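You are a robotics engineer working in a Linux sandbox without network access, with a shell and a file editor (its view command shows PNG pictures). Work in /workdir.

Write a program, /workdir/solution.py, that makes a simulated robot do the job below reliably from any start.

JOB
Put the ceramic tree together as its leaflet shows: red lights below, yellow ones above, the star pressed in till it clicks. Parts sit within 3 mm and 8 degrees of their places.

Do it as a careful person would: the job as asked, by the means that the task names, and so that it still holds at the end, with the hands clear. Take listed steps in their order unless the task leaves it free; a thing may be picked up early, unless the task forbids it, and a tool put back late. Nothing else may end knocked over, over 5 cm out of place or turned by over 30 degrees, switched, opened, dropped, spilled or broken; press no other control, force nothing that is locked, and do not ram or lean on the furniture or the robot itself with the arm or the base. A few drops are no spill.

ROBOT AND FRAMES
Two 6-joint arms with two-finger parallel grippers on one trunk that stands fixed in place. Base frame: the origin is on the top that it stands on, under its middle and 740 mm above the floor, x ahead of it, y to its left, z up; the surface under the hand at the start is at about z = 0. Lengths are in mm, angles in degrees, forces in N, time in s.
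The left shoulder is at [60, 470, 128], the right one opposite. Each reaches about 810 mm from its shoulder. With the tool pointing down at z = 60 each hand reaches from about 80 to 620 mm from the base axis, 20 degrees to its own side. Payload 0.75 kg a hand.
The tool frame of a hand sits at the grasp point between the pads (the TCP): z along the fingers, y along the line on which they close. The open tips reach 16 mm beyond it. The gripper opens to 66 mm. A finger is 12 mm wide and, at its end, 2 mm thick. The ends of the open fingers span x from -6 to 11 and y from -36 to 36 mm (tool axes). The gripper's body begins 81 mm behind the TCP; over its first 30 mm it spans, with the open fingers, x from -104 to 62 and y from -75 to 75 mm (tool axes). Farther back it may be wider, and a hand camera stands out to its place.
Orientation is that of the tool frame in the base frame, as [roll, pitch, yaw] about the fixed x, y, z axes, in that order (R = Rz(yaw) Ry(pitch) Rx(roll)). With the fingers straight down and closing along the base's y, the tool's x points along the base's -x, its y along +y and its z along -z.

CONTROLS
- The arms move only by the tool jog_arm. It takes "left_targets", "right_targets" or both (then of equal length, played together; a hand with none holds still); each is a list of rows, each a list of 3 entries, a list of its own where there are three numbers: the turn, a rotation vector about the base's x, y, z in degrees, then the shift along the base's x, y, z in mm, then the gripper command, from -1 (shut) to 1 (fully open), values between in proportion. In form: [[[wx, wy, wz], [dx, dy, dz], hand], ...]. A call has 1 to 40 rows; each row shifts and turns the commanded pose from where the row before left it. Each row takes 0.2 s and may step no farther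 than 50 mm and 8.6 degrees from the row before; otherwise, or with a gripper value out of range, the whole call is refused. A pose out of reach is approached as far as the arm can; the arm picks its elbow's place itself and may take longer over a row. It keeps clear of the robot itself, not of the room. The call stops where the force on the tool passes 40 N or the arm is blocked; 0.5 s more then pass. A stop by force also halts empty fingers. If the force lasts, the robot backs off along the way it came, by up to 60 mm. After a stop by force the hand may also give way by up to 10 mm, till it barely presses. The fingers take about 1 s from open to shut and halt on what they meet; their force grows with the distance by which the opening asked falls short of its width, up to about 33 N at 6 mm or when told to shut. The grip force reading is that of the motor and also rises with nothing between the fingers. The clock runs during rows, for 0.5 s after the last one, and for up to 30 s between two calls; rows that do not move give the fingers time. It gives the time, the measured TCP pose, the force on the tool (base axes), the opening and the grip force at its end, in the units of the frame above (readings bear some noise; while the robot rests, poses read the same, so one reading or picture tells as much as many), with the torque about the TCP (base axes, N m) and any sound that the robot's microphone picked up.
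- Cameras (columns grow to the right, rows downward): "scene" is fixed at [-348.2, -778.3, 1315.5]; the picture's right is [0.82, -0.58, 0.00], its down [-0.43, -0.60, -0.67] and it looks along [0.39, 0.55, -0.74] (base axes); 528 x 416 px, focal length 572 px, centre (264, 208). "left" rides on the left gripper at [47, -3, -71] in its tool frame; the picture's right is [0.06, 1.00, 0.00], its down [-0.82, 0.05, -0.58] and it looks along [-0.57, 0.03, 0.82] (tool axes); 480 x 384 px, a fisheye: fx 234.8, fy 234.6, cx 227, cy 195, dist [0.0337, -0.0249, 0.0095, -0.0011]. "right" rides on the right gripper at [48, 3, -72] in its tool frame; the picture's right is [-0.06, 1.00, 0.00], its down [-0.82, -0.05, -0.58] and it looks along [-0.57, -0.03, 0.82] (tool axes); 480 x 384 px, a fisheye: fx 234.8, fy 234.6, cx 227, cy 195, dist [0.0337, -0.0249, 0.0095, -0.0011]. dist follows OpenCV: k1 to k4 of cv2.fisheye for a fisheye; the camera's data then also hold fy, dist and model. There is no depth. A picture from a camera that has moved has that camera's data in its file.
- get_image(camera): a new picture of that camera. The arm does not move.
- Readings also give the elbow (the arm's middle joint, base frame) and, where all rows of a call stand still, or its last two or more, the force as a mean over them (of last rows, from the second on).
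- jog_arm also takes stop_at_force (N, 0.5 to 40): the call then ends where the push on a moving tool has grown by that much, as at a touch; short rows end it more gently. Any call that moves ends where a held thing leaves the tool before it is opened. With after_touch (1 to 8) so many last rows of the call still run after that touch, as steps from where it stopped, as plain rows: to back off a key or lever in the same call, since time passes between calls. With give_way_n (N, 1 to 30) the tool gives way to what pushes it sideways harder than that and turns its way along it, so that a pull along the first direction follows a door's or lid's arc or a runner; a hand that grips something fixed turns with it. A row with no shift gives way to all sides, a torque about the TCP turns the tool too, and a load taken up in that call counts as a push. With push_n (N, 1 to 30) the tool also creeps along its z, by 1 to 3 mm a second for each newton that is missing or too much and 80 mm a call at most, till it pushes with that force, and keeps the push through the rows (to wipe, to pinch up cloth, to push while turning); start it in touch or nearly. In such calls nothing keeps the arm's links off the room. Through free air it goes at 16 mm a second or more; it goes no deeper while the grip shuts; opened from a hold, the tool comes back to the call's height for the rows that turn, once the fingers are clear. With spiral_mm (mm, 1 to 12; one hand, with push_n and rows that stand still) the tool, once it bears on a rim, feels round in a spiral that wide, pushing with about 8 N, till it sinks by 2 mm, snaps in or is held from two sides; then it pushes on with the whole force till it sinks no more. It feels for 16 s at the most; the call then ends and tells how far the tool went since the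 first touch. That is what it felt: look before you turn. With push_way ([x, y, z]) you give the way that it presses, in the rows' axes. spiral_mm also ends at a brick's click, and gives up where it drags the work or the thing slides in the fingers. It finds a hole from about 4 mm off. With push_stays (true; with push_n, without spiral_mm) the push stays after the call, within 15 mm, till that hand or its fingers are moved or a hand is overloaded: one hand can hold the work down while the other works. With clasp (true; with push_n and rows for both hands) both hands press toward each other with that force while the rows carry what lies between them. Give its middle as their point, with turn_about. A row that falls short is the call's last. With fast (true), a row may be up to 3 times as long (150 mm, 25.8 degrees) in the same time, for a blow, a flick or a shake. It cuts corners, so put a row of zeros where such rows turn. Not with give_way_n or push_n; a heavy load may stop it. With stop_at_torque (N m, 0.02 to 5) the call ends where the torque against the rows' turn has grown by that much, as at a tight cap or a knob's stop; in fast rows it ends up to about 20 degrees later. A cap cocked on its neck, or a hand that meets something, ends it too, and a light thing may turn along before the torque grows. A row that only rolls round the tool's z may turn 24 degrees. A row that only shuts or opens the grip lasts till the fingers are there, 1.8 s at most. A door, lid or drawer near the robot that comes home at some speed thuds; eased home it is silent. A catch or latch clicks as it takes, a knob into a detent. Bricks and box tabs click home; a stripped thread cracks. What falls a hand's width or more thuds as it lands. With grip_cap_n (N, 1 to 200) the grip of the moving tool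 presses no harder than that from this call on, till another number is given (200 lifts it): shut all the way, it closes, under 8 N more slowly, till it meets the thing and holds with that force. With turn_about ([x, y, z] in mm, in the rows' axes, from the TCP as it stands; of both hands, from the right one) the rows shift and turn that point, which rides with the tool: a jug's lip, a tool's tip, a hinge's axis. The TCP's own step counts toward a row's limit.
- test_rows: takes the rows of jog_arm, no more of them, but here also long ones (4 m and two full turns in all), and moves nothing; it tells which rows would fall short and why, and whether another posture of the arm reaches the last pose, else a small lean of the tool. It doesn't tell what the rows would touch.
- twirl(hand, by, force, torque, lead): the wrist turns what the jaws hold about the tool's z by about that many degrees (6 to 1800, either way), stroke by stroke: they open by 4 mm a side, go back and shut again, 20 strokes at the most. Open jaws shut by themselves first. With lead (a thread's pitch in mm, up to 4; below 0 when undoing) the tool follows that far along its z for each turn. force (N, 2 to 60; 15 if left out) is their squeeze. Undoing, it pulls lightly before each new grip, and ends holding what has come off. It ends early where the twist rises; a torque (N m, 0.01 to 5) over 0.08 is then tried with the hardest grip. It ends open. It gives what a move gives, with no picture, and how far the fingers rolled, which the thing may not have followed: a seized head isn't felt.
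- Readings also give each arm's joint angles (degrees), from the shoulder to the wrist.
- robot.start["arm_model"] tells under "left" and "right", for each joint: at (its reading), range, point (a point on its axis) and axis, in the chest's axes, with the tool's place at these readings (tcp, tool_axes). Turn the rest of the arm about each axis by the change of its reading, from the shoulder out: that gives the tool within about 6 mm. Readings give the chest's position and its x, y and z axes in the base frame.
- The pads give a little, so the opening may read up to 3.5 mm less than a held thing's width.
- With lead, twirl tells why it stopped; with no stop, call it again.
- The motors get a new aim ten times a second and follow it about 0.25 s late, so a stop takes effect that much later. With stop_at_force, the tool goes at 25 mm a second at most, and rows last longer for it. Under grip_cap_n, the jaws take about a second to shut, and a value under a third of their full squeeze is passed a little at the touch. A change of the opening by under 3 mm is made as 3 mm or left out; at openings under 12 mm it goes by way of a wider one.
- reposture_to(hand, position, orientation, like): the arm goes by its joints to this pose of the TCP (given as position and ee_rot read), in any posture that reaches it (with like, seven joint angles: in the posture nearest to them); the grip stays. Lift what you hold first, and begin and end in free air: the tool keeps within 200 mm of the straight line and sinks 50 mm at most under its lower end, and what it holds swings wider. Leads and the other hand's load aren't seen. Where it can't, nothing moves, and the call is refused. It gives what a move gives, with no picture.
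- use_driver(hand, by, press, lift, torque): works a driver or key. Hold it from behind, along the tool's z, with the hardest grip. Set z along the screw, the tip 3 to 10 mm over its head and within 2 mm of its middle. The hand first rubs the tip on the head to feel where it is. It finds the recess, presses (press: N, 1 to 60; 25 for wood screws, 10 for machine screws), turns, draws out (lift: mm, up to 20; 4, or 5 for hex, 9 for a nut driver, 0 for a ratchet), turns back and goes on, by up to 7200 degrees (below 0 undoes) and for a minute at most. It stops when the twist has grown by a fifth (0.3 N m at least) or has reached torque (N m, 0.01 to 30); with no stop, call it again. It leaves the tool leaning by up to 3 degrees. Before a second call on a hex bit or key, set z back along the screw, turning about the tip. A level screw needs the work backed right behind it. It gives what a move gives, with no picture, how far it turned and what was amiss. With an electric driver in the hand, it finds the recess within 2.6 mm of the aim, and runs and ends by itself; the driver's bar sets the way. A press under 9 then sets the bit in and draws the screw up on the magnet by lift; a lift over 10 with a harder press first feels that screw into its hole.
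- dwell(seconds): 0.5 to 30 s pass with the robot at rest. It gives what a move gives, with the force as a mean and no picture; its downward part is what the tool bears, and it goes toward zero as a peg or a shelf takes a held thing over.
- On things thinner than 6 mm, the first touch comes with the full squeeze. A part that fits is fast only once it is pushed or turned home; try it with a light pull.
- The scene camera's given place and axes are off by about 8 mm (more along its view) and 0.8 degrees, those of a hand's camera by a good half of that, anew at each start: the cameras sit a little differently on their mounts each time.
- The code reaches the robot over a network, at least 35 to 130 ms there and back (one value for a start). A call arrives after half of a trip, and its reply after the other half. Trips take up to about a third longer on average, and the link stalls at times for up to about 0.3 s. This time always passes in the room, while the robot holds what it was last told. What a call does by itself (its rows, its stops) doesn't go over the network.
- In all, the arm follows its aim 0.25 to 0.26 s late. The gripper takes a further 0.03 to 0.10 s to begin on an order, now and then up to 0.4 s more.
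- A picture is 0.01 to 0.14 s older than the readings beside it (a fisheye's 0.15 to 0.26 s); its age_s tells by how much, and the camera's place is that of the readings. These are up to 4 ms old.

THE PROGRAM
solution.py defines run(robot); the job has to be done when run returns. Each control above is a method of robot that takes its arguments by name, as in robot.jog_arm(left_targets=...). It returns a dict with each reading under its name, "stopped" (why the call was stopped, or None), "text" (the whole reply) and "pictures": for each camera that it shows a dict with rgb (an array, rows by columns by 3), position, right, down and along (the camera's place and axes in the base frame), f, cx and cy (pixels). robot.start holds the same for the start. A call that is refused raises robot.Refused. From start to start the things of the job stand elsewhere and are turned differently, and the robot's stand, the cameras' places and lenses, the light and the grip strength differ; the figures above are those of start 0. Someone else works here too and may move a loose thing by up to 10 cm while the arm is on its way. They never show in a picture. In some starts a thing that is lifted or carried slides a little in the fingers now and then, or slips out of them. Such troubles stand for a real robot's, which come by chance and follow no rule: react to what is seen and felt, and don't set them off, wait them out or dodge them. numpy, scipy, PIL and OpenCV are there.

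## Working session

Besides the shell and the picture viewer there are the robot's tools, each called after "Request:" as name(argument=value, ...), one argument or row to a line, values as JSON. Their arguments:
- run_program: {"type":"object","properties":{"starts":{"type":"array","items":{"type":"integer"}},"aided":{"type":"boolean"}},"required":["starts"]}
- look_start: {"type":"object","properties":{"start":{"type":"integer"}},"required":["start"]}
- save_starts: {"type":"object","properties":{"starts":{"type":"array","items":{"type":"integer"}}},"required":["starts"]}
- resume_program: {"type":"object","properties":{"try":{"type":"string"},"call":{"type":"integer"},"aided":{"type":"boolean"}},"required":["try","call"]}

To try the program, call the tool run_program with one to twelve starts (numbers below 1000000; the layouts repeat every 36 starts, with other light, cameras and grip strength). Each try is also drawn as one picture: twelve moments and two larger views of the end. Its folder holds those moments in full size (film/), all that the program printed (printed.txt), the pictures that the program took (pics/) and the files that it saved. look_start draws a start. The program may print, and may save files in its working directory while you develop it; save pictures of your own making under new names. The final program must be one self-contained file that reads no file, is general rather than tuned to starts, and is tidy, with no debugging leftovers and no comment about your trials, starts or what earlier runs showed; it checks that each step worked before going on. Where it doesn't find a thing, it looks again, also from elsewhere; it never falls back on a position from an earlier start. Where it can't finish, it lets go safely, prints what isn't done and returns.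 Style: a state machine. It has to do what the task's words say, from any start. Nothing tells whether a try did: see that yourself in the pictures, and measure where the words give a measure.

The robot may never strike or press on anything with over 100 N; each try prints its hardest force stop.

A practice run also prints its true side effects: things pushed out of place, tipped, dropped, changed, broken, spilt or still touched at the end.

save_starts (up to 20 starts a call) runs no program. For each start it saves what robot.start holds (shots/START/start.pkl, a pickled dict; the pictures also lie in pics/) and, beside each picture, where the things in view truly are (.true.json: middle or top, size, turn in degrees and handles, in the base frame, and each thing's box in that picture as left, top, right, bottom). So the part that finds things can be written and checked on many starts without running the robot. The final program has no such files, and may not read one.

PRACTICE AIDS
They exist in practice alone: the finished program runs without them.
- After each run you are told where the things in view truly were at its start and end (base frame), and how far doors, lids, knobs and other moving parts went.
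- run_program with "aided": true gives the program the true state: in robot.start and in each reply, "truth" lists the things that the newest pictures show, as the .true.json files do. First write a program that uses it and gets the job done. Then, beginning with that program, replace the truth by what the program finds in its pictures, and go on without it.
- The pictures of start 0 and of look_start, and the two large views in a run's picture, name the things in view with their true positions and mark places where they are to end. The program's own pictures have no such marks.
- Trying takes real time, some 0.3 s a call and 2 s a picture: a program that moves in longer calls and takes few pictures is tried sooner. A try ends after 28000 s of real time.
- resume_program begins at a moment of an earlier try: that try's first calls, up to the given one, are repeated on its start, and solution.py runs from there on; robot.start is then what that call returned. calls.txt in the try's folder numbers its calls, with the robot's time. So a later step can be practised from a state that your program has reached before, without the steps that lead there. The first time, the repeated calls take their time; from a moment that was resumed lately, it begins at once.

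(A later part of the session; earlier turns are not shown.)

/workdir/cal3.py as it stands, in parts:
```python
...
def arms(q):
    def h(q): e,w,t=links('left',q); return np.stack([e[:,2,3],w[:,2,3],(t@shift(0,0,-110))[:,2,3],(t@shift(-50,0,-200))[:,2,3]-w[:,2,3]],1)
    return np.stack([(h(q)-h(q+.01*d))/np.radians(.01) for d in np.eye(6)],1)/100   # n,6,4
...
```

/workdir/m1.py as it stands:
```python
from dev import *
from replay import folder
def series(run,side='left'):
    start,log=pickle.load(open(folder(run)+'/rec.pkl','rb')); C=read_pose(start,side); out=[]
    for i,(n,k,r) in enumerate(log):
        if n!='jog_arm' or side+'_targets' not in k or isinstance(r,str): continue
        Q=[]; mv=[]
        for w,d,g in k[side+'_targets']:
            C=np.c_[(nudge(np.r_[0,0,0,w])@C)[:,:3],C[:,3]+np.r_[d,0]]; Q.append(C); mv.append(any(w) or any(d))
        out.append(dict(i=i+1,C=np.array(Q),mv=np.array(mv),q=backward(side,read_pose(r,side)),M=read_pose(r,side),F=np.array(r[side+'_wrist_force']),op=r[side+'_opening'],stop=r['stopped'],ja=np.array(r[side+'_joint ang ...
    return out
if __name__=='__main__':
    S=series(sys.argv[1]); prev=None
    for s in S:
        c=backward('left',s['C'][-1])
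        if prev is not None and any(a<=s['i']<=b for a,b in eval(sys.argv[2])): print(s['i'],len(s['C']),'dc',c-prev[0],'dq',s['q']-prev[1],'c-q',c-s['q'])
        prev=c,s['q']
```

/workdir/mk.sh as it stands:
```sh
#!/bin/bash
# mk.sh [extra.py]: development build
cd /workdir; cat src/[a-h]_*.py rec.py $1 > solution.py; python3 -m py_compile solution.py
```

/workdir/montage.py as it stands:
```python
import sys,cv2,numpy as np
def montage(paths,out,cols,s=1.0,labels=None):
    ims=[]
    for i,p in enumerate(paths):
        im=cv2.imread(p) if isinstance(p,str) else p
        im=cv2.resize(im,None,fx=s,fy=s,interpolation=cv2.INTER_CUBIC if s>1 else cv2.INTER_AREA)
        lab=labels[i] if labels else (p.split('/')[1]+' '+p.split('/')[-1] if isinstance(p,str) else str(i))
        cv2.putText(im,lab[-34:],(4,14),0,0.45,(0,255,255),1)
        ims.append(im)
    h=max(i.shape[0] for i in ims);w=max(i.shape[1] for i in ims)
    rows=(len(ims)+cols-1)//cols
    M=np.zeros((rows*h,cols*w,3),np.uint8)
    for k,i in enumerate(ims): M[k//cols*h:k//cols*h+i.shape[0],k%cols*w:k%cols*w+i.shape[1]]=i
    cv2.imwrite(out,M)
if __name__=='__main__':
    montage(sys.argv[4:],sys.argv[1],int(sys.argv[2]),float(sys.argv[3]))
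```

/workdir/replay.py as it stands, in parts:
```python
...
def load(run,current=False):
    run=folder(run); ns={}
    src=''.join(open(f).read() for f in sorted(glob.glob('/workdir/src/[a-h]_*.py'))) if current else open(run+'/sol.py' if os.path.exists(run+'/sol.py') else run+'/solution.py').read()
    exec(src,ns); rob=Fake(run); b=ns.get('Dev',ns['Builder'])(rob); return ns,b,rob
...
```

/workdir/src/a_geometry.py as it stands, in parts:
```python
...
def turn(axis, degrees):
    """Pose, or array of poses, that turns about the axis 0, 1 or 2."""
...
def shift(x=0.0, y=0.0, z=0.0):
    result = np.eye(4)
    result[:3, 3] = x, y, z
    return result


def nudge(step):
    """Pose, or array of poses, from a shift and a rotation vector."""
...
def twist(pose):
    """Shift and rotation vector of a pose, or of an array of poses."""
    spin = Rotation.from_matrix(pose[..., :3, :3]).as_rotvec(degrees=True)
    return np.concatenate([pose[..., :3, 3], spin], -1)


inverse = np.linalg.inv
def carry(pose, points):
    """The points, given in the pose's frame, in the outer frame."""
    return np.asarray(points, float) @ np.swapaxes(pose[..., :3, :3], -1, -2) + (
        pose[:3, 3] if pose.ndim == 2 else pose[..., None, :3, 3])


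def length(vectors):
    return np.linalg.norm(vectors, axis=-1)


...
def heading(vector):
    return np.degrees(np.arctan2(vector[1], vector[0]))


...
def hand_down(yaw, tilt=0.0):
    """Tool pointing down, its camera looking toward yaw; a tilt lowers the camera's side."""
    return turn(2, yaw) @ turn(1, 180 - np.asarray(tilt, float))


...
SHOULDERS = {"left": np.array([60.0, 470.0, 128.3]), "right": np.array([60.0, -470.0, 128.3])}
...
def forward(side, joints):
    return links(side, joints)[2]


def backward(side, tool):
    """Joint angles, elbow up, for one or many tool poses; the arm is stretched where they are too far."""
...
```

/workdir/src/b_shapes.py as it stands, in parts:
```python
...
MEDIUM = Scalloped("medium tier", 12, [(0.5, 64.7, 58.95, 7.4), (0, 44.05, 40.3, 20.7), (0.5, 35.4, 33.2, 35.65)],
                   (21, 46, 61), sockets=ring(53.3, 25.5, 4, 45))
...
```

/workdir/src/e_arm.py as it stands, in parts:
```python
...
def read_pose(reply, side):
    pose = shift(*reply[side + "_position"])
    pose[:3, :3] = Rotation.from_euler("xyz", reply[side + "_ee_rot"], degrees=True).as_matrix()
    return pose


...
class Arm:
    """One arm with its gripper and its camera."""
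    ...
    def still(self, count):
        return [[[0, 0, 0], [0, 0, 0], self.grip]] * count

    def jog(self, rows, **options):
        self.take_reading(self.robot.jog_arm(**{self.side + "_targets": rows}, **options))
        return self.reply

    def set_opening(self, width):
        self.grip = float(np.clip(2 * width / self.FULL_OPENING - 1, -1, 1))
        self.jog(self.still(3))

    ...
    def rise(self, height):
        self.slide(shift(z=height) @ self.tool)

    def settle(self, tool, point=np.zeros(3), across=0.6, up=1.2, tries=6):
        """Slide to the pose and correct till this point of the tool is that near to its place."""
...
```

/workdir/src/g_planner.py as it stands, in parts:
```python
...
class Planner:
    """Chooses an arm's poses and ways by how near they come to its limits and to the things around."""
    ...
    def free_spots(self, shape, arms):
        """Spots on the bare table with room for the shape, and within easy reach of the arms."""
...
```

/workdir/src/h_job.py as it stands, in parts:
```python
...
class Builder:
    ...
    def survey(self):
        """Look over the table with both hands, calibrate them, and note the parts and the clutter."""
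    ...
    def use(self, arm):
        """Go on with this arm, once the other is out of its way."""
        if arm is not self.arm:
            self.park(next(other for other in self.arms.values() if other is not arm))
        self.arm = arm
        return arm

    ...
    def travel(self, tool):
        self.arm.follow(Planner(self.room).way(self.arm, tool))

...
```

```bash
cd /workdir; cat > m2.py <<'EOF'
from m1 import *
S=series(sys.argv[1]); prev=None; R=[]
for s in S:
    if prev is not None:
        C=s['C'][-1]; cp=prev['C'][-1]
        dpos=(s['M']-prev['M'])[:3,3]-(C-cp)[:3,3]; rot=twist(s['M']@inverse(prev['M'])@inverse(C@inverse(cp)))[3:]
        dist=length(np.diff(np.r_[[cp],s['C']][:,:3,3],axis=0)).sum()
        R.append((s['mv'].sum(),dist,*dpos,*rot))
        if length(rot)>2.5 or length(dpos)>8: print(s['i'],s['mv'].sum(),round(dist),'dpos',dpos,'rot',rot,'q',prev['q'].round(),s['q'].round(),s['stop'])
    prev=s
R=np.array(R)
for a,b in((0,0),(1,1),(2,3),(4,8),(9,20),(21,40)):
    m=(R[:,0]>=a)&(R[:,0]<=b)&(length(R[:,5:])<10); print(a,b,m.sum(),'dist',R[m,1].mean().round(1),'sd',R[m,2:].std(0))
EOF
python3 m2.py 017_start25; grep -n "^ *3[0-2][0-9]" runs/017_start25/calls.txt | cut -c1-200 | head -8
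```

```text
39 25 448 dpos [3.3 3.2 7.8] rot [ 0.5  -1.44  0.57] q [ 20. -13. 128.   0.  66. 105.] [-31. -23. 135. -31.  66.  94.] None
56 1 13 dpos [ -2.    2.6 -12.3] rot [1.  0.8 0.1] q [-52.  -1. 117.   0.  65.  51.] [-52.  -2. 117.   0.  65.  51.] None
72 3 55 dpos [ -2.4   3.3 -19. ] rot [ 1.68  1.4  -0.05] q [-54.  47.  55.  -9.  85. -53.] [-54.  46.  50.  -9.  92. -54.] None
74 12 197 dpos [ 3.7 -5.5 12.4] rot [-1.85  0.9   0.73] q [-54.  46.  50.  -9.  92. -54.] [-41.  17.  85.  -5.  91. -13.] None
76 3 44 dpos [0.7 1.1 9.9] rot [-0.92 -1.16 -0.6 ] q [-41.  17.  85.  -5.  91. -13.] [-42.  19.  88.  -0.  85. -15.] None
81 1 14 dpos [ 0.1 -1.1  8.7] rot [-0.94 -1.05 -0.06] q [-43.  19.  91.  -0.  82. -17.] [-43.  19.  92.  -0.  81. -16.] None
87 3 47 dpos [-2.3  2.7 -8.1] rot [ 0.7   0.76 -0.14] q [-43.  20.  93.  -0.  80. -16.] [-43.  18.  88.   0.  87. -16.] None
90 28 366 dpos [ 0.9 -3.2 13. ] rot [-1.96  0.58  0.42] q [-43.  18.  88.  -0.  87. -16.] [-23. -22. 146.  12.  62.  63.] None
107 1 7 dpos [ 2.3 -5.7  6.3] rot [-1.07 -0.11  0.2 ] q [-81.  12. 115.  -1.  53. -33.] [-81.  12. 115.  -1.  53. -33.] None
108 1 10 dpos [-0.6  4.7 -9.2] rot [ 1.3  0.2 -0. ] q [-81.  12. 115.  -1.  53. -33.] [-81.  12. 115.  -1.  53. -33.] None
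122 3 52 dpos [ -1.    6.6 -11.2] rot [1.76 0.36 0.  ] q [-83.  12. 116.   1.  52. 139.] [-83.   7. 113.   1.  60. 140.] None
124 40 226 dpos [ 0.8 -8.7  6.7] rot [ 2.15 -1.15 -0.32] q [-83.   7. 113.   1.  60. 140.] [-67.  -4. 102.   2.  84.  41.] None
139 2 36 dpos [-4.7  2.8 -7.6] rot [ 1.    1.34 -0.3 ] q [ -38.   -8.  129.    0.   60. -116.] [ -38.  -11.  125.    0.   66. -116.] None
142 5 38 dpos [ 4.2 -2.7 10. ] rot [-1.16 -0.86  0.32] q [ -38.  -13.  123.    0.   70. -116.] [ -36.  -11.  126.   -1.   64. -101.] None
151 1 15 dpos [ 5.9 -2.2 10.5] rot [-0.94 -1.66  0.3 ] q [ -38.   -9.  128.   -0.   62. -102.] [ -38.   -9.  128.   -0.   60. -102.] None
152 1 10 dpos [-4.2  2.5 -9.7] rot [0.88 1.41 0.1 ] q [ -38.   -9.  128.   -0.   60. -102.] [ -38.   -9.  128.   -0.   61. -102.] None
168 20 364 dpos [-0.9 -5.2  7.6] rot [-0.58 -1.22 -0.32] q [-84.  12. 106.   1.  62. 144.] [-62.  43.  58.  13.  76. 107.] None
170 40 125 dpos [ 1.7 -0.3 -8.7] rot [1.75 0.94 0.39] q [-62.  43.  58.  13.  76. 107.] [-67.  56.  25.  12.  98. -47.] None
171 11 34 dpos [ -1.6   2.6 -10.8] rot [1.64 0.23 0.28] q [-67.  56.  25.  12.  98. -47.] [-67.  55.  34.  11.  91. -65.] None
175 2 36 dpos [-0.2 -0.6 12.1] rot [-1.11 -0.17 -0.18] q [-67.  49.  44.  11.  82. -64.] [-67.  49.  49.  11.  77. -65.] None
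179 1 16 dpos [ -1.8   3.3 -12.8] rot [1.3 0.6 0.3] q [-67.  50.  49.  11.  76. -65.] [-67.  50.  49.  11.  76. -65.] None
183 34 498 dpos [-0.9 -3.  23.4] rot [ 0.72 -2.42 -0.2 ] q [-67.  50.  41.  11.  85. -64.] [ -48.  -13.  119.   13.   77. -132.] None
193 1 15 dpos [ 2.1 -5.2  5.9] rot [-1.41 -0.62 -0.48] q [ -45.   -8.  126.   10.   66. -144.] [ -45.   -7.  127.   10.   64. -143.] None
197 3 52 dpos [ -3.8   4.9 -10.9] rot [1.18 1.01 0.23] q [ -45.   -7.  127.   11.   63. -144.] [ -45.  -11.  123.   10.   72. -142.] None
200 34 428 dpos [  2.3  -0.5 -13.6] rot [1.16 2.43 0.51] q [ -45.  -11.  123.   10.   72. -142.] [-57.  52.  40.  -0.  90. -55.] None
202 31 129 dpos [-0.2 -2.   5.9] rot [ 0.1   3.06 -0.59] q [-57.  52.  40.  -0.  90. -55.] [-51.  49.  42.  -9.  82.  43.] None
205 2 10 dpos [-0.   2.4 -8.3] rot [0.35 0.52 0.2 ] q [-51.  49.  42.  -9.  82.  43.] [-51.  48.  49.  -7.  75.  44.] None
209 2 35 dpos [-1.4 -0.6 16.9] rot [-1.09 -0.46 -0.23] q [-51.  47.  48.  -7.  76.  44.] [-51.  47.  52.  -8.  72.  45.] None
214 3 51 dpos [ -1.4   0.9 -17.2] rot [ 1.15  1.13 -0.12] q [-51.  49.  52.  -7.  72.  45.] [-51.  48.  46.  -7.  79.  44.] None
216 32 580 dpos [ 3.8 -4.5 25.9] rot [-0.51 -2.74  0.11] q [-51.  48.  46.  -7.  79.  44.] [ -4.  -5. 125.  -7.  53.  53.] None
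222 1 11 dpos [-5.5  0.4 -9.3] rot [ 0.06  1.52 -0.03] q [ -4.   3. 128.  -6.  43.  53.] [ -4.   3. 128.  -7.  43.  53.] None
236 3 52 dpos [-5.3  0.  -8.7] rot [-0.15  1.47 -0.34] q [ -1.   9. 120. -11.  58. 130.] [ -1.   4. 117. -11.  66. 128.] None
238 28 470 dpos [5.7 1.  9.5] rot [-1.48 -0.55  0.55] q [ -1.   4. 117. -11.  66. 128.] [-58. -11. 120.  -7.  77. 136.] None
248 3 51 dpos [ -4.7   3.7 -10.6] rot [ 1.27  1.42 -0.07] q [-59.  -7. 128.  -7.  63. 122.] [-59. -10. 124.  -7.  72. 121.] None
261 3 54 dpos [ -0.5   5.6 -12.4] rot [1.87 0.47 0.1 ] q [-84.  16. 109.   2.  55. 141.] [-84.  12. 106.   1.  63. 142.] None
263 38 254 dpos [-0.4 -5.5 14.3] rot [ 1.9  -1.67 -0.54] q [-84.  12. 106.   1.  63. 142.] [-62.   8.  96.   2.  78.  41.] None
272 3 53 dpos [ -2.4   2.7 -12.6] rot [ 1.78  0.98 -0.2 ] q [-60.  11. 105.  -0.  64.  42.] [-60.   8. 101.  -0.  72.  42.] None
275 15 261 dpos [-0.1 -4.8 10.3] rot [-1.11 -1.48  0.07] q [-60.   8. 100.  -0.  72.  42.] [-40.  23.  81.   1.  75.  42.] None
280 2 9 dpos [ -1.7  -0.2 -13.7] rot [1.27 1.06 0.27] q [-45.  39.  54.   2.  89. -53.] [-44.  38.  59.   1.  84. -53.] None
282 2 34 dpos [ 0.1 -0.7 15.8] rot [-1.27 -1.11 -0.1 ] q [-44.  37.  60.   1.  83. -53.] [-44.  37.  63.   1.  79. -53.] None
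286 3 55 dpos [ -1.9   0.5 -21.4] rot [ 1.77  1.75 -0.1 ] q [-44.  38.  63.   1.  78. -53.] [-45.  38.  57.   1.  86. -53.] None
288 15 239 dpos [ 2.2 -4.1 15.3] rot [ 0.51 -1.71 -0.75] q [-45.  38.  57.   1.  86. -53.] [-69.   7.  90.  17.  85. -98.] None
300 1 11 dpos [ -1.3   1.5 -10.3] rot [1.  0.8 0. ] q [ -51.   -5.  110.    1.   75. -129.] [ -51.   -5.  110.    1.   75. -129.] None
307 40 156 dpos [  0.2  -1.3 -15.3] rot [ 2.51  1.09 -0.14] q [ -82.   42.   59.   -5.   69. -148.] [-79.  56.  16. -15. 112. -37.] None
308 40 72 dpos [  7.5 -26.3  44.5] rot [ 40.26 -12.7  134.4 ] q [-79.  56.  16. -15. 112. -37.] [-79.  55.  16. -16. 114. -25.] None
309 6 55 dpos [ -0.2   2.1 -12.1] rot [1.09 0.13 0.08] q [-79.  55.  16. -16. 114. -25.] [-79.  49.  40. -14.  98. -21.] None
312 39 54 dpos [ 1.7 -0.5 14.2] rot [ 2.52  1.81 -0.26] q [-79.  49.  40. -14.  98. -20.] [-77.  51.  41. -23. 104. 121.] None
314 3 18 dpos [ -0.2   1.  -12.3] rot [ 1.11  0.36 -0.51] q [-77.  51.  41. -23. 104. 121.] [-77.  49.  51. -21.  94. 124.] None
316 2 31 dpos [-0.4 -0.3 12.3] rot [-1.27 -0.2  -0.12] q [-77.  48.  51. -21.  95. 123.] [-77.  48.  55. -21.  91. 125.] None
321 3 52 dpos [  1.1   1.5 -16.5] rot [ 1.88  0.08 -0.25] q [-77.  49.  54. -21.  90. 125.] [-77.  48.  49. -21.  97. 122.] None
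323 40 485 dpos [-0.7 -6.5 19.7] rot [ 2.96 -0.97 -0.36] q [-77.  48.  49. -21.  97. 122.] [-52. -29. 115.   1.  73.   9.] None
335 1 11 dpos [-3.5  1.9 -9.9] rot [ 1.37  1.01 -0.2 ] q [-49. -27. 137.  -3.  49.  11.] [-49. -27. 137.  -3.  49.  10.] None
337 1 13 dpos [ 1.8 -4.1  8.9] rot [-1.23 -0.97  0.16] q [-49. -27. 137.  -3.  49.  10.] [-49. -27. 137.  -3.  48.  10.] None
341 3 52 dpos [-2.   1.9 -9.3] rot [ 1.19  1.09 -0.24] q [-49. -27. 138.  -3.  48.  10.] [-48. -29. 131.  -2.  58.  10.] None
350 2 15 dpos [ -1.    2.1 -11.6] rot [ 0.97  0.74 -0.19] q [-55.  32.  74.  -8.  85. 133.] [-54.  32.  79.  -9.  79. 134.] None
353 1 10 dpos [ 1.9 -3.9 10. ] rot [-1.28 -0.76  0.08] q [-54.  30.  78.  -9.  79. 134.] [-54.  30.  78.  -9.  79. 134.] None
359 3 54 dpos [ -3.    4.1 -17.6] rot [1.65 1.33 0.05] q [-54.  33.  81.  -9.  74. 135.] [-54.  31.  78.  -9.  81. 133.] None
361 14 220 dpos [ 6.8 -5.6 14. ] rot [-0.15 -1.64  0.02] q [-54.  31.  78.  -9.  81. 133.] [-55.  -3. 100.  -9.  86. 108.] None
373 1 16 dpos [ 0.2 -4.6 10.4] rot [-1.58 -1.11 -0.31] q [-56.  -3. 111. -10.  74.  95.] [-56.  -3. 112. -10.  72.  95.] None
378 3 51 dpos [-1.1  1.3 -8.6] rot [ 1.01  1.03 -0.59] q [-55.  -3. 113. -10.  71.  95.] [-55.  -5. 107. -10.  80.  94.] None
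381 33 401 dpos [ -1.9   0.3 -14.3] rot [ 1.98 -0.61 -0.59] q [-55.  -5. 107. -10.  80.  94.] [-69.  53.  39.   2.  90.  33.] None
386 1 22 dpos [ 0.5 -2.6 16.1] rot [-1.4  -0.46 -0.09] q [-70.  50.  41.  -3.  78.  21.] [-70.  50.  43.  -3.  76.  18.] None
392 3 54 dpos [ -1.8   2.3 -18.6] rot [ 1.68  0.83 -0.17] q [-70.  51.  48.  -3.  70.  18.] [-70.  51.  42.  -3.  78.  18.] None
394 19 332 dpos [ 2.1 -7.  19.4] rot [-0.02 -1.94 -0.24] q [-70.  51.  42.  -3.  78.  18.] [-54.  -3.  99.   4.  72. -12.] None
406 1 16 dpos [ 3.5 -2.7 12. ] rot [-1.62 -1.57 -0.05] q [-53.  -1. 108.   3.  62. -11.] [-53.  -1. 109.   3.  60. -11.] None
407 1 13 dpos [ -1.9   3.  -11.5] rot [1.41 1.12 0.1 ] q [-53.  -1. 109.   3.  60. -11.] [-53.  -1. 109.   3.  61. -11.] None
410 14 96 dpos [ 1.8 -1.3 13.7] rot [-1.6  -0.22  0.24] q [-53.  -2. 105.   3.  67. -11.] [-50.  -2. 101.  -4.  72.  24.] None
419 3 54 dpos [ -1.    1.8 -10.7] rot [1.58 1.17 0.32] q [-53.   0. 110.   3.  60. -11.] [-53.  -2. 103.   2.  69. -11.] None
422 18 297 dpos [-0.2 -0.8 11.1] rot [-1.87 -0.68 -0.09] q [-53.  -2. 103.   3.  69. -11.] [-26.   3. 116.  -9.  47.  31.] None
428 2 32 dpos [ 1.1 -0.9  8.5] rot [-0.25 -1.    0.29] q [-21.  28.  92. -30.  88. 138.] [-21.  30.  93. -31.  85. 140.] None
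432 3 51 dpos [ -2.5   1.2 -11.6] rot [ 0.15  1.43 -0.39] q [-21.  31.  93. -31.  84. 141.] [-21.  27.  92. -31.  89. 138.] None
434 9 151 dpos [ 8.8 -0.8  6.8] rot [-0.11 -0.94  0.33] q [-21.  27.  92. -31.  89. 138.] [-23.   6.  97. -31.  97. 127.] None
445 3 52 dpos [ -2.1   1.4 -10.3] rot [ 0.98  1.46 -0.22] q [-24.   9. 105. -30.  88. 132.] [-24.   7. 100. -30.  95. 128.] None
448 15 245 dpos [ 0.  -1.8  9.5] rot [ 0.8  -1.58 -0.38] q [-24.   7. 100. -30.  95. 128.] [ -5.  14.  98. -15.  70. 103.] None
450 40 89 dpos [-2.4  1.3 -9.2] rot [ 0.83  1.2  -0.25] q [ -5.  14.  98. -15.  70. 103.] [-15.  12.  90.  -1.  79. -56.] None
451 15 55 dpos [ 2.9 -1.5  9.9] rot [ 0.14 -0.99 -0.22] q [-15.  12.  90.  -1.  79. -56.] [-17.  14.  95.   1.  73. -84.] None
458 2 35 dpos [ 2.7 -0.2 14.9] rot [-0.42 -2.03  0.  ] q [-16.  14.  96.   0.  69. -84.] [-16.  15.  99.  -0.  65. -83.] None
462 3 53 dpos [ -4.1   1.2 -13.7] rot [ 0.44  1.59 -0.  ] q [-16.  17.  99.  -0.  64. -83.] [-16.  14.  95.  -0.  72. -83.] None
464 40 570 dpos [ 5.8 -5.4  9.6] rot [-0.62  1.84 -0.55] q [-16.  14.  95.  -0.  72. -83.] [-70.  -8.  78.   3.  99. -25.] None
477 1 11 dpos [ -1.7   1.1 -10.1] rot [ 1.21  1.12 -0.  ] q [-51.  -6. 103.   1.  82. -23.] [-51.  -6. 103.   1.  83. -23.] None
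482 17 309 dpos [ 3.2 -1.4  8.1] rot [-0.63 -1.   -0.36] q [-51.  -6.  95.   1.  91. -23.] [  8. -26.  99.  -1.  99.  10.] None
486 40 794 dpos [-3.6  2.4 -7. ] rot [ 0.87  0.41 -0.02] q [  8. -26.  99.  -1.  99.  10.] [-82.  50.  39.   0.  91.  -2.] None
498 3 55 dpos [ -1.2   2.9 -22.1] rot [2.58 0.67 0.12] q [-74.  44.  67. -30.  55.  72.] [-74.  43.  63. -28.  61.  68.] None
500 36 492 dpos [ 0.2 -5.8 23.5] rot [ 1.11  2.59 -1.81] q [-74.  43.  63. -28.  61.  68.] [-86. -27. 123.  63.  73.  96.] None
510 3 49 dpos [-0.7  1.1 -9.2] rot [ 1.1   0.64 -0.12] q [-87. -23. 136.  71.  68.  77.] [-87. -26. 130.  67.  72.  87.] None
0 0 61 dist 0.0 sd [0.48 0.52 1.   0.17 0.15 0.12]
1 1 181 dist 6.5 sd [1.72 1.67 4.41 0.55 0.49 0.2 ]
2 3 67 dist 38.3 sd [1.47 1.66 9.   0.86 0.75 0.24]
4 8 17 dist 50.8 sd [1.97 1.9  4.51 0.52 0.38 0.36]
9 20 27 dist 173.6 sd [2.28 2.63 6.62 0.78 0.85 0.34]
21 40 37 dist 284.5 sd [2.05 2.83 9.84 1.14 1.37 0.51]
300:300 541.8 s jog_arm
301:301 543.2 s jog_arm
302:302 544.7 s jog_arm
303:303 546.3 s jog_arm
304:304 546.4 s get_image
305:305 552.8 s jog_arm
306:306 552.9 s get_image
307:307 561.8 s jog_arm
```

```bash
cd /workdir; cat > m3.py <<'EOF'
from m1 import *
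def predict(S,b,side='left'):
    out=[]; st=np.zeros(6)
    for p,s in zip(S,S[1:]):
        C0=forward(side,p['q']+st); cp=p['C'][-1]; C=s['C'].copy(); C[:,:3,:3]=C[:,:3,:3]@cp[:3,:3].T@C0[:3,:3]; C[:,:3,3]+=C0[:3,3]-cp[:3,3]
        q=p['q'].copy(); cs=backward(side,C)
        for c in cs: q=np.clip(q,c-b,c+b)
        st=cs[-1]-q
        Mp=forward(side,q); R=turn(2,-q[0])[:3,:3]
        out.append(np.r_[s['q']-q,R@(s['M']-Mp)[:3,3],R@twist(s['M']@inverse(Mp))[3:],s['mv'].sum(),abs(s['F'][2])>5 or abs(p['F'][2])>5 or abs(s['op']-p['op'])>1,s['i'],np.abs(s['q']-p['q']).max()])
    return np.array(out)
if __name__=='__main__':
    S=series(sys.argv[1])
    def res(b):
        o=predict(S,b); m=(o[:,12]>=1)&(o[:,12]<=6)&(o[:,13]==0); return np.r_[(o[m,6:9]/[.5,.5,.9]).ravel(),(o[m,9:12]/.2).ravel()]
    b=least_squares(res,Arm.PLAY,loss='soft_l1',diff_step=.05,max_nfev=15).x; print('band',b)
    o=predict(S,b)
    for a,c in((0,0),(1,1),(2,3),(4,8),(9,20),(21,40)):
        m=(o[:,12]>=a)&(o[:,12]<=c)&(o[:,13]==0)&(np.abs(o[:,:6]).max(1)<20); print(a,c,m.sum(),'q',o[m,:6].std(0),'pos rad/tan/z',o[m,6:9].mean(0),o[m,6:9].std(0),'rot',o[m,9:12].std(0))
    m=(o[:,12]==1)&(o[:,13]==0); print(np.corrcoef(o[m,6:12].T)); 
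    k=m[1:]&m[:-1]; print('lag1',[np.corrcoef(o[1:][k,j],o[:-1][k,j])[0,1].round(2) for j in range(6,12)],k.sum())
EOF
python3 m3.py 017_start25
```

```text
band [0.11 0.72 0.36 0.09 0.09 0.15]
0 0 1 q [0. 0. 0. 0. 0. 0.] pos rad/tan/z [ 0.07 -0.12 -0.1 ] [0. 0. 0.] rot [0. 0. 0.]
1 1 154 q [0.12 0.2  0.25 0.2  0.26 0.25] pos rad/tan/z [ 0.01 -0.05  0.11] [0.67 0.61 1.21] rot [0.16 0.23 0.17]
2 3 63 q [0.08 0.36 0.47 0.17 0.31 0.24] pos rad/tan/z [-0.55 -0.13 -0.19] [0.98 0.49 1.75] rot [0.16 0.28 0.19]
4 8 17 q [0.2  0.44 0.46 0.31 0.36 0.32] pos rad/tan/z [ 0.2   0.17 -1.3 ] [1.17 0.85 3.18] rot [0.28 0.55 0.28]
9 20 26 q [0.36 0.36 0.74 0.66 0.54 0.56] pos rad/tan/z [0.3  0.07 0.03] [1.87 0.96 4.9 ] rot [0.61 0.49 0.32]
21 40 35 q [0.68 2.24 3.77 1.17 2.42 1.37] pos rad/tan/z [ 0.05 -0.19 -0.75] [1.99 1.34 7.18] rot [0.95 1.   0.38]
[[ 1.   -0.13  0.34 -0.01 -0.48 -0.03]
 [-0.13  1.   -0.07  0.32  0.07  0.26]
 [ 0.34 -0.07  1.   -0.   -0.53 -0.01]
 [-0.01  0.32 -0.    1.   -0.05  0.07]
 [-0.48  0.07 -0.53 -0.05  1.    0.11]
 [-0.03  0.26 -0.01  0.07  0.11  1.  ]]
lag1 [np.float64(-0.23), np.float64(-0.12), np.float64(-0.27), np.float64(-0.25), np.float64(-0.14), np.float64(-0.36)] 107
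```

```bash
cd /workdir; python3 - <<'EOF'
from dev import *
L=pickle.load(open('runs/016_start25/log.pkl','rb'))
import itertools
for tag,g in itertools.groupby(L,key=lambda l:l[0]):
    g=list(g)
    if len(g)<5: continue
    P=np.array([l[2] for l in g]); c=np.cumsum([l[1] for l in g],0); q=backward('left',P); R=turn(2,-q[0,0])[:3,:3]
    e=(P[:,:3,3]-c)@R.T; r=twist(P@inverse(P[0]))[:,3:]@R.T
    print(tag,len(g),'pos sd',e.std(0),'diff',np.diff(e,axis=0).std(0),'rot sd',r.std(0),'diff',np.diff(r,axis=0).std(0))
print(q[0])
EOF
sed -n 3,8p runs/017_start25/calls.txt | cut -c1-300; python3 -c "
import pickle;s,l=pickle.load(open('/workdir/runs/017_start25/rec.pkl','rb'));print(l[307][2]['text'][:900]);print(l[306][2]['text'][:300])"
```

```text
(0.1, 10) 14 pos sd [0.3  0.13 0.44] diff [0.38 0.11 0.58] rot sd [0.03 0.08 0.  ] diff [0.03 0.08 0.  ]
(0.2, 5) 14 pos sd [0.24 0.08 0.39] diff [0.37 0.08 0.67] rot sd [0.03 0.07 0.  ] diff [0.04 0.11 0.  ]
(0.33, 3) 14 pos sd [0.38 0.09 0.68] diff [0.43 0.16 0.69] rot sd [0.03 0.1  0.  ] diff [0.04 0.14 0.  ]
(0.5, 2) 14 pos sd [0.28 0.16 0.62] diff [0.31 0.24 0.76] rot sd [0.03 0.1  0.  ] diff [0.04 0.11 0.  ]
(1, 1) 14 pos sd [0.29 0.08 0.64] diff [0.42 0.13 0.86] rot sd [0.03 0.09 0.  ] diff [0.04 0.13 0.  ]
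(2, 1) 9 pos sd [0.15 0.09 0.55] diff [0.25 0.16 0.96] rot sd [0.03 0.08 0.  ] diff [0.05 0.08 0.  ]
(0.25, 12) 9 pos sd [0.21 0.11 1.55] diff [0.39 0.18 0.6 ] rot sd [0.04 0.06 0.  ] diff [0.05 0.09 0.  ]
(0.5, 6) 9 pos sd [0.19 0.09 0.42] diff [0.25 0.12 0.53] rot sd [0.02 0.04 0.  ] diff [0.03 0.05 0.  ]
('tail', 0) 12 pos sd [0.16 0.14 0.62] diff [0.23 0.11 0.59] rot sd [0.02 0.1  0.  ] diff [0.03 0.06 0.  ]
('tail', 1) 12 pos sd [0.16 0.09 0.45] diff [0.24 0.13 0.64] rot sd [0.03 0.09 0.  ] diff [0.05 0.08 0.  ]
('tail', 2) 12 pos sd [0.29 0.09 0.88] diff [0.43 0.12 1.27] rot sd [0.03 0.12 0.  ] diff [0.04 0.13 0.  ]
[-25.91   2.53  80.92   0.24  97.44 -25.67]
3 10.3 s get_image
4 12.5 s jog_arm
5 12.5 s get_image
6 20.6 s jog_arm
7 20.6 s get_image
8 25.2 s jog_arm
clock: 563.0
left_position: [115.0, -75.5, 160.7]
left_ee_rot: [-167.9, -9.0, 119.2]
left_wrist_force: [-0.1, 0.5, 0.8]
left_moment: [0.11, -0.02, -0.06]
left_opening: 66.0
left_finger_force: 0.0
left_joint angles: [79.1, 55.5, 0.0, 14.1, 15.8, 114.3, 25.2]
left_elbow: [113.0, 194.3, 249.1]
left hand out of reach, approached as far as the arm can: row 3 (row 3: the arm is stretched; short by 2.0 mm and 6.0 degrees)
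right_position: [293.5, -498.3, 318.2]
right_ee_rot: [178.6, 7.8, 179.6]
right_wrist_force: [-0.6, 0.8, 1.1]
right_moment: [0.01, -0.01, 0.0]
right_opening: 66.0
right_finger_force: 0.0
right_joint angles: [-9.0, -25.7, 0.0, 97.9, 2.5, 100.4, -8.2]
right_elbow: [-16.0, -458.1, 424.0]
left joints allow a turn about the tool's z of: [200.0, -150.0]
chest position: [-0.0, 0.0, 128.1]
chest axes: [[1.0, 0.0, 0.0], [0.0, 1.0, 0.0], [0.0, 0.0, 1.0]]
clock: 561.8
left_position: [117.1, -80.4, 150.7]
left_ee_rot: [-170.3, -10.7, 131.5]
left_wrist_force: [0.0, -4.0, -1.0]
left_moment: [0.01, -0.06, 0.02]
left_opening: 66.0
left_finger_force: 0.0
left_joint angles: [79.1, 55.1, 0.0, 16.7, 14.9, 111.7, 36.6]
left_elbow: [113.1, 194.9, 251.0]
right_p
```

```bash
cd /workdir; cat > m4.py <<'EOF'
from m3 import *
S=series('017_start25'); o=predict(S,np.array([0.11,0.72,0.36,0.09,0.09,0.15]))
im=np.full((600,1200,3),255,np.uint8)
for k,(p,s,r) in enumerate(zip(S,S[1:],o)):
    if r[12]!=1 or r[13]: continue
    w=twist(s['C'][-1]@inverse(p['C'][-1]))[3:]; R=turn(2,-s['q'][0])[:3,:3]; e=R.T@r[9:12]
    for j,c in enumerate(((0,0,255),(0,160,0),(255,0,0))):
        cv2.circle(im,(int(200+400*j+w[j]*95),int(150-e[j]*130)),2,c,-1)
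        cv2.circle(im,(int(j*400+20+length(w)*150),int(450-e[j]*130)),2,c,-1)
for y in(150,450): cv2.line(im,(0,y),(1200,y),(0,0,0))
for j in range(3):
    for t in (-1,-.5,0,.5,1): cv2.line(im,(int(200+400*j+t*95),145),(int(200+400*j+t*95),155),(0,0,0))
cv2.imwrite('tmp/a.png',im)
m=(o[:,12]>=15)&(np.abs(o[:,:6]).max(1)<20)
W=np.array([twist(s['C'][-1]@inverse(p['C'][-1]))[3:] for p,s in zip(S,S[1:])])
print(np.c_[o[m,14],o[m,12],W[m],o[m,6:12]][:14].round(1))
EOF
python3 m4.py
```

```text
[[   6.    35.    21.4   11.4 -123.4    0.5    0.9    1.4   -1.5    2.6    0.5]
 [   8.    18.     4.1  -11.2  -40.5   -0.5    0.7    7.2   -1.6    0.2   -0.2]
 [  10.    40.    -9.6   -0.9  156.7   -2.2    0.4    2.8    0.5    0.8   -0.3]
 [  25.    23.     6.6    7.2  -82.8   -3.8   -0.     0.8   -0.6    0.    -0.2]
 [  27.    22.   -10.7  -13.7   80.2   -1.8   -2.6    4.4    0.2   -1.3    0. ]
 [  29.    24.    10.4   14.   -83.3    0.3    0.8   -4.1   -0.1    1.3    0.3]
 [  39.    25.   -29.9    3.6  -25.8   -0.9    2.    -1.9    0.7    0.7    0. ]
 [  61.    17.     1.    -0.4   20.6   -1.1    0.1   -6.9    0.5    0.9    0.1]
 [  63.    26.     7.1    9.1   86.1    0.5    0.1   -4.9    1.5    1.3   -0.2]
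 [  90.    28.    -1.3    4.4  -65.1   -2.    -1.1    2.8   -1.     0.9    0.7]
 [  92.    17.    -9.8   -5.8   43.9    1.2    1.2   -0.3    0.8    0.4   -0.1]
 [ 103.    23.     0.3    1.2   -1.3   -1.3    1.3   -4.9    0.2    1.2    0. ]
 [ 114.    40.     1.6    0.6 -155.6   -0.4    0.8   -2.7   -0.1    2.4    0.3]
 [ 124.    40.    -1.4   -0.6  114.3    3.9   -0.4    2.8    1.     1.    -0. ]]
```

View /workdir/tmp/a.png

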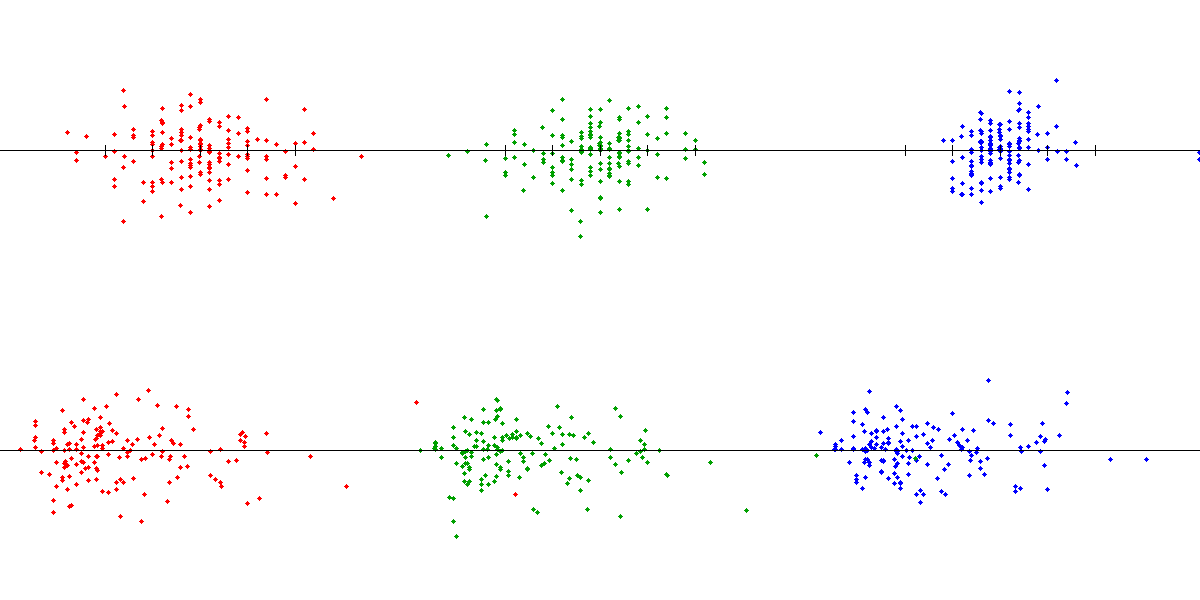

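```bash
cd /workdir; cat > m5.py <<'EOF'
from m1 import *
S=[s for s in series('017_start25') if s['i']<306]
start,_=pickle.load(open('runs/017_start25/rec.pkl','rb')); C00=read_pose(start,'left')
def run(x):
    b=x[6:12]; out=[]; q=backward('left',C00)
    for s in S:
        C=s['C'].copy(); C[:,:3,:3]=C[:,:3,:3]@nudge(np.r_[0,0,0,x[3:6]])[:3,:3]; C[:,:3,3]+=x[:3]
        for c in backward('left',C): q=np.clip(q,c-b,c+b)
        Mp=forward('left',q); R=turn(2,-q[0])[:3,:3]
        out.append(np.r_[R@(s['M']-Mp)[:3,3],R@twist(s['M']@inverse(Mp))[3:],s['q']-q])
    return np.array(out)
x=least_squares(lambda x:(run(x)[:,:6]/[1,.6,2,.2,.3,.2]).ravel(),np.r_[np.full(6,.1),Arm.PLAY],loss='soft_l1',diff_step=.05,max_nfev=12).x; print(x); o=run(x); print(o.std(0))
im=np.full((900,1200,3),255,np.uint8)
for j in range(6):
    y0=75+150*j; cv2.line(im,(0,y0),(1200,y0),(0,0,0)); cv2.putText(im,['rad','tan','z','roll','pitch','yaw'][j],(2,y0-50),0,.5,(0,0,0))
    for k,r in enumerate(o): cv2.circle(im,(int(10+k*4.9),int(y0-r[j]*[15,15,7,50,50,50][j])),2,(0,0,255) if S[k]['mv'].sum()>8 else (255,0,0),-1)
cv2.imwrite('tmp/a.png',im)
EOF
python3 m5.py
```

```text
[ 0.15  0.14 -0.23  0.45 -0.82 -0.02  0.12  0.39  0.63  0.1   1.14  0.22]
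[2.14 0.64 4.62 0.13 0.8  0.17 0.11 0.64 0.45 0.15 0.8  0.23]
```

View /workdir/tmp/a.png

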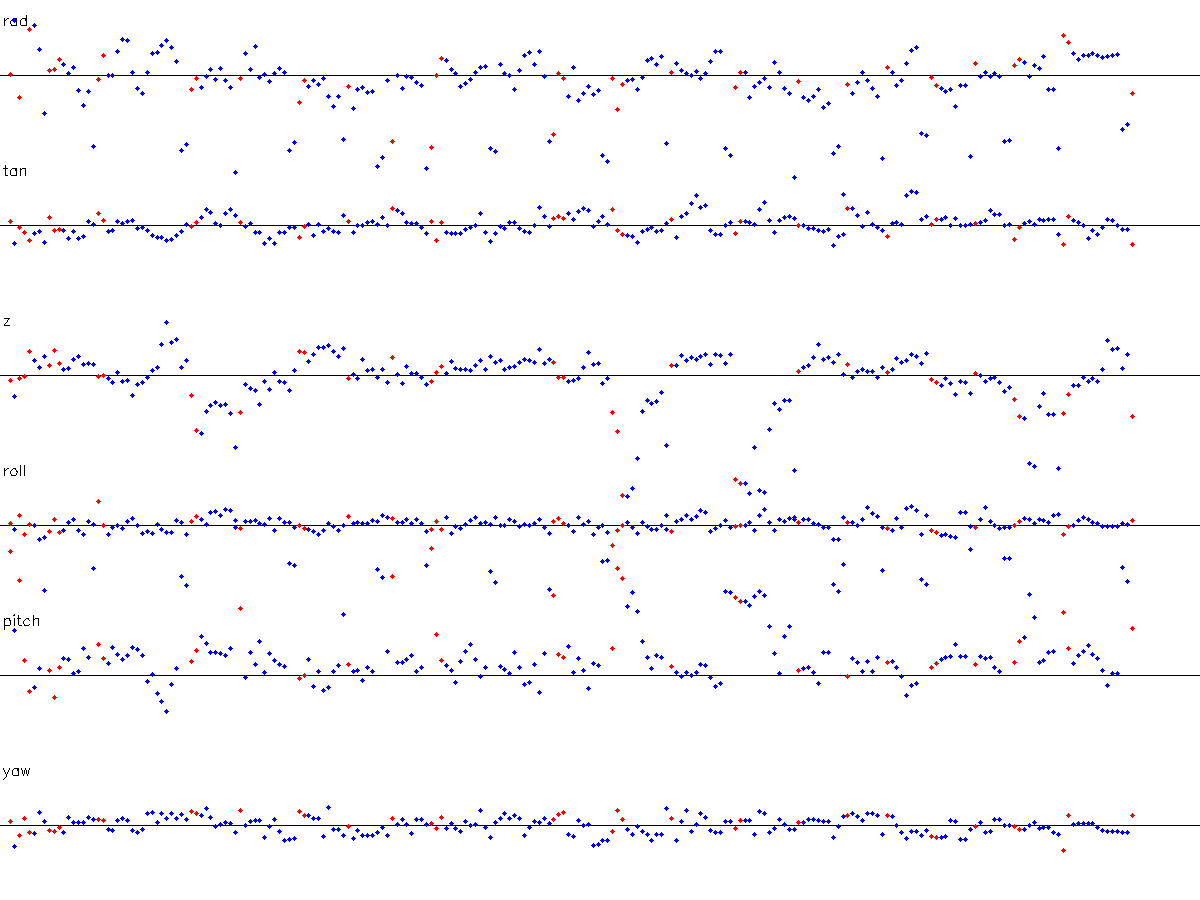

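```bash
cd /workdir; cat > x1.py <<'EOF'
class Dev(Builder):
    def run(self):
        self.survey(); arm=self.use(self.arms['left']); L=[]
        spot=next(Planner(self.room).free_spots(MEDIUM,[arm])); print('spot',spot)
        tool=shift(*spot,70)@hand_down(-20); self.travel(tool); arm.set_opening(10)
        az=heading(tool[:2,3]-SHOULDERS['left'][:2]); R=turn(2,az)[:3,:3]
        def go(tag,w,d,n,**k):
            for i in range(n):
                ww=np.round(R@np.array(w(i) if callable(w) else w,float),1).tolist(); dd=np.round(R@np.array(d,float),1).tolist()
                arm.jog([[ww,dd,arm.grip]]+arm.still(1),**k); L.append((tag,ww,dd,arm.joints.copy()))
        Z=[0,0,0]
        go('yaw+',[0,0,.3],Z,10); go('yaw-',[0,0,-.3],Z,10)
        go('tan+',Z,[0,.5,0],12); go('tan-',Z,[0,-.5,0],12)
        go('rad+',Z,[.7,0,0],12); go('rad-',Z,[-.7,0,0],12)
        go('pre',Z,[0,0,-6],2); go('z',Z,[0,0,-1],10); go('zrot',lambda i:[0,0,.1*(-1)**i],[0,0,-1],10); go('zsof',Z,[0,0,-1],10,stop_at_force=25)
        pickle.dump(L,open('L.pkl','wb'))
        for yaw,tilt in((-20,0),(60,0),(-20,30)):
            arm.rise(20); tool=shift(*spot,12)@hand_down(yaw,tilt)@shift(-4,0,-16); self.travel(shift(z=20)@tool); arm.settle(tool,across=2,up=2); out=[]
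            for i in range(12):
                arm.jog([[Z,[0,0,-2],arm.grip]]+arm.still(1)); low=carry(arm.tool,[(-.8,0,16),(8.9,0,16)])[:,2].min(); out.append((round(low,1),arm.reply['left_wrist_force'][2]))
                if out[-1][1]>12: break
            print(yaw,tilt,[(float(a),b) for a,b in out])
        arm.rise(30)
EOF
./mk.sh x1.py
```

```text
(no output)
```

Request:
run_program(
  starts=[25,7],
)

```text
start 25: the program ran to its end; ended at 237 s after 167 calls; force stops 0; side effects: none; picture: runs/018_start25/film.png
truly, at the start (base frame, mm): tree base middle [262.0, 217.0, 26.0], turned -100.0 degrees; large tree tier middle [308.0, 564.0, 33.0], turned 97.0 degrees; red peg light middle [190.0, 387.0, 19.0], turned -90.0 degrees; red peg light middle [335.0, 19.0, 19.0], turned -21.0 degrees; red peg light middle [318.0, -52.0, 19.0], turned 114.0 degrees; red peg light middle [407.0, -7.0, 19.0], turned 124.0 degrees; medium tree tier middle [433.0, 100.0, 31.0], turned 101.0 degrees; yellow peg light middle [303.0, 76.0, 19.0], turned -78.0 degrees; yellow peg light middle [101.0, -48.0, 19.0], turned 44.0 degrees; yellow peg light middle [370.0, 239.0, 19.0], turned 22.0 degrees; yellow peg light middle [261.0, -102.0, 19.0], turned 167.0 degrees; small tree tier middle [454.0, 347.0, 30.0], turned 174.0 degrees; star middle [128.0, -132.0, 6.0], turned 141.0 degrees; peg block middle [240.0, 25.0, 8.0], turned -90.0 degrees; tree leaflet middle [624.0, 230.0, 133.0], turned -90.0 degrees; long brown ray middle [329.0, -216.0, 14.0], turned 90.0 degrees
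truly, at the end (base frame, mm): tree base middle [262.0, 217.0, 26.0], turned -100.0 degrees; large tree tier middle [308.0, 564.0, 33.0], turned 97.0 degrees; red peg light middle [190.0, 387.0, 19.0], turned -90.0 degrees; red peg light middle [335.0, 19.0, 19.0], turned -21.0 degrees; red peg light middle [318.0, -52.0, 19.0], turned 114.0 degrees; red peg light middle [407.0, -7.0, 19.0], turned 124.0 degrees; medium tree tier middle [433.0, 100.0, 31.0], turned 101.0 degrees; yellow peg light middle [303.0, 76.0, 19.0], turned -78.0 degrees; yellow peg light middle [101.0, -48.0, 19.0], turned 44.0 degrees; yellow peg light middle [370.0, 239.0, 19.0], turned 22.0 degrees; yellow peg light middle [261.0, -102.0, 19.0], turned 167.0 degrees; small tree tier middle [454.0, 347.0, 30.0], turned 174.0 degrees; star middle [128.0, -132.0, 6.0], turned 141.0 degrees; clock back middle [315.0, -480.0, 28.0], turned -90.0 degrees; tree leaflet middle [624.0, 230.0, 133.0], turned -90.0 degrees; clock dial middle [395.0, -715.0, 7.0], turned -115.0 degrees
spot [516. 549.]
-20 0 [(10.4, 2.8), (9.1, 1.9), (6.3, 2.0), (4.8, 2.1), (1.9, 2.1), (-0.3, 2.7), (-0.7, 7.8), (-0.8, 13.6)]
60 0 [(11.5, -2.0), (11.9, -0.9), (11.9, -0.5), (11.8, 0.4), (11.7, 0.1), (10.7, 0.2), (10.2, 1.8), (9.5, 1.3), (8.0, 2.3), (5.8, 2.1), (3.9, 0.8), (1.8, 1.7)]
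-20 30 [(7.3, 2.1), (5.1, 1.4), (2.8, 2.2), (1.2, 2.5), (-0.0, 6.4), (-0.1, 12.2)]

start 7: the program ran to its end; ended at 244 s after 162 calls; force stops 0; side effects: none; picture: runs/018_start7/film.png
truly, at the start (base frame, mm): tree base middle [203.0, 213.0, 26.0], turned -131.0 degrees; large tree tier middle [258.0, 484.0, 33.0], turned 126.0 degrees; red peg light middle [352.0, -211.0, 19.0], turned 28.0 degrees; red peg light middle [522.0, 69.0, 19.0], turned -16.0 degrees; red peg light middle [130.0, 24.0, 19.0], turned -44.0 degrees; red peg light middle [197.0, -224.0, 19.0], turned 140.0 degrees; medium tree tier middle [460.0, -54.0, 31.0], turned -61.0 degrees; yellow peg light middle [469.0, 131.0, 19.0], turned -94.0 degrees; yellow peg light middle [401.0, 134.0, 19.0], turned -1.0 degrees; yellow peg light middle [324.0, 89.0, 19.0], turned 122.0 degrees; yellow peg light middle [185.0, 38.0, 19.0], turned 89.0 degrees; small tree tier middle [477.0, 276.0, 30.0], turned -170.0 degrees; star middle [341.0, 149.0, 6.0], turned 95.0 degrees; peg block middle [290.0, -75.0, 8.0], turned -90.0 degrees; long brown ray middle [379.0, -316.0, 14.0], turned 90.0 degrees; long brown ray middle [285.0, -316.0, 14.0], turned 88.0 degrees
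truly, at the end (base frame, mm): tree base middle [203.0, 213.0, 26.0], turned -131.0 degrees; large tree tier middle [258.0, 484.0, 33.0], turned 126.0 degrees; red peg light middle [352.0, -211.0, 19.0], turned 28.0 degrees; red peg light middle [522.0, 69.0, 19.0], turned -16.0 degrees; red peg light middle [130.0, 24.0, 19.0], turned -44.0 degrees; red peg light middle [197.0, -224.0, 19.0], turned 140.0 degrees; medium tree tier middle [460.0, -54.0, 31.0], turned -61.0 degrees; yellow peg light middle [469.0, 131.0, 19.0], turned -94.0 degrees; yellow peg light middle [401.0, 134.0, 19.0], turned -1.0 degrees; yellow peg light middle [324.0, 89.0, 19.0], turned 122.0 degrees; yellow peg light middle [185.0, 38.0, 19.0], turned 89.0 degrees; small tree tier middle [477.0, 276.0, 30.0], turned -170.0 degrees; star middle [341.0, 149.0, 6.0], turned 95.0 degrees; clock back middle [365.0, -580.0, 28.0], turned -90.0 degrees; tree leaflet middle [670.0, 182.0, 133.0], turned -90.0 degrees; short teal ray middle [332.0, -330.0, 14.0], turned 88.0 degrees
spot [456. 435.]
-20 0 [(10.2, 2.5), (7.4, 2.5), (5.1, 2.6), (4.3, 2.2), (1.3, 2.8), (-0.5, 1.8), (-0.8, 10.1), (-0.9, 15.4)]
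60 0 [(8.8, 1.8), (7.5, 2.5), (5.7, 2.0), (3.5, 1.3), (1.2, 2.1), (-0.6, 4.8), (-0.7, 9.5), (-0.8, 14.7)]
-20 30 [(7.3, 2.0), (5.5, 1.9), (4.3, 1.4), (2.8, 1.8), (0.5, 1.4), (-0.5, 5.0), (-0.6, 9.6), (-0.7, 13.0)]
```

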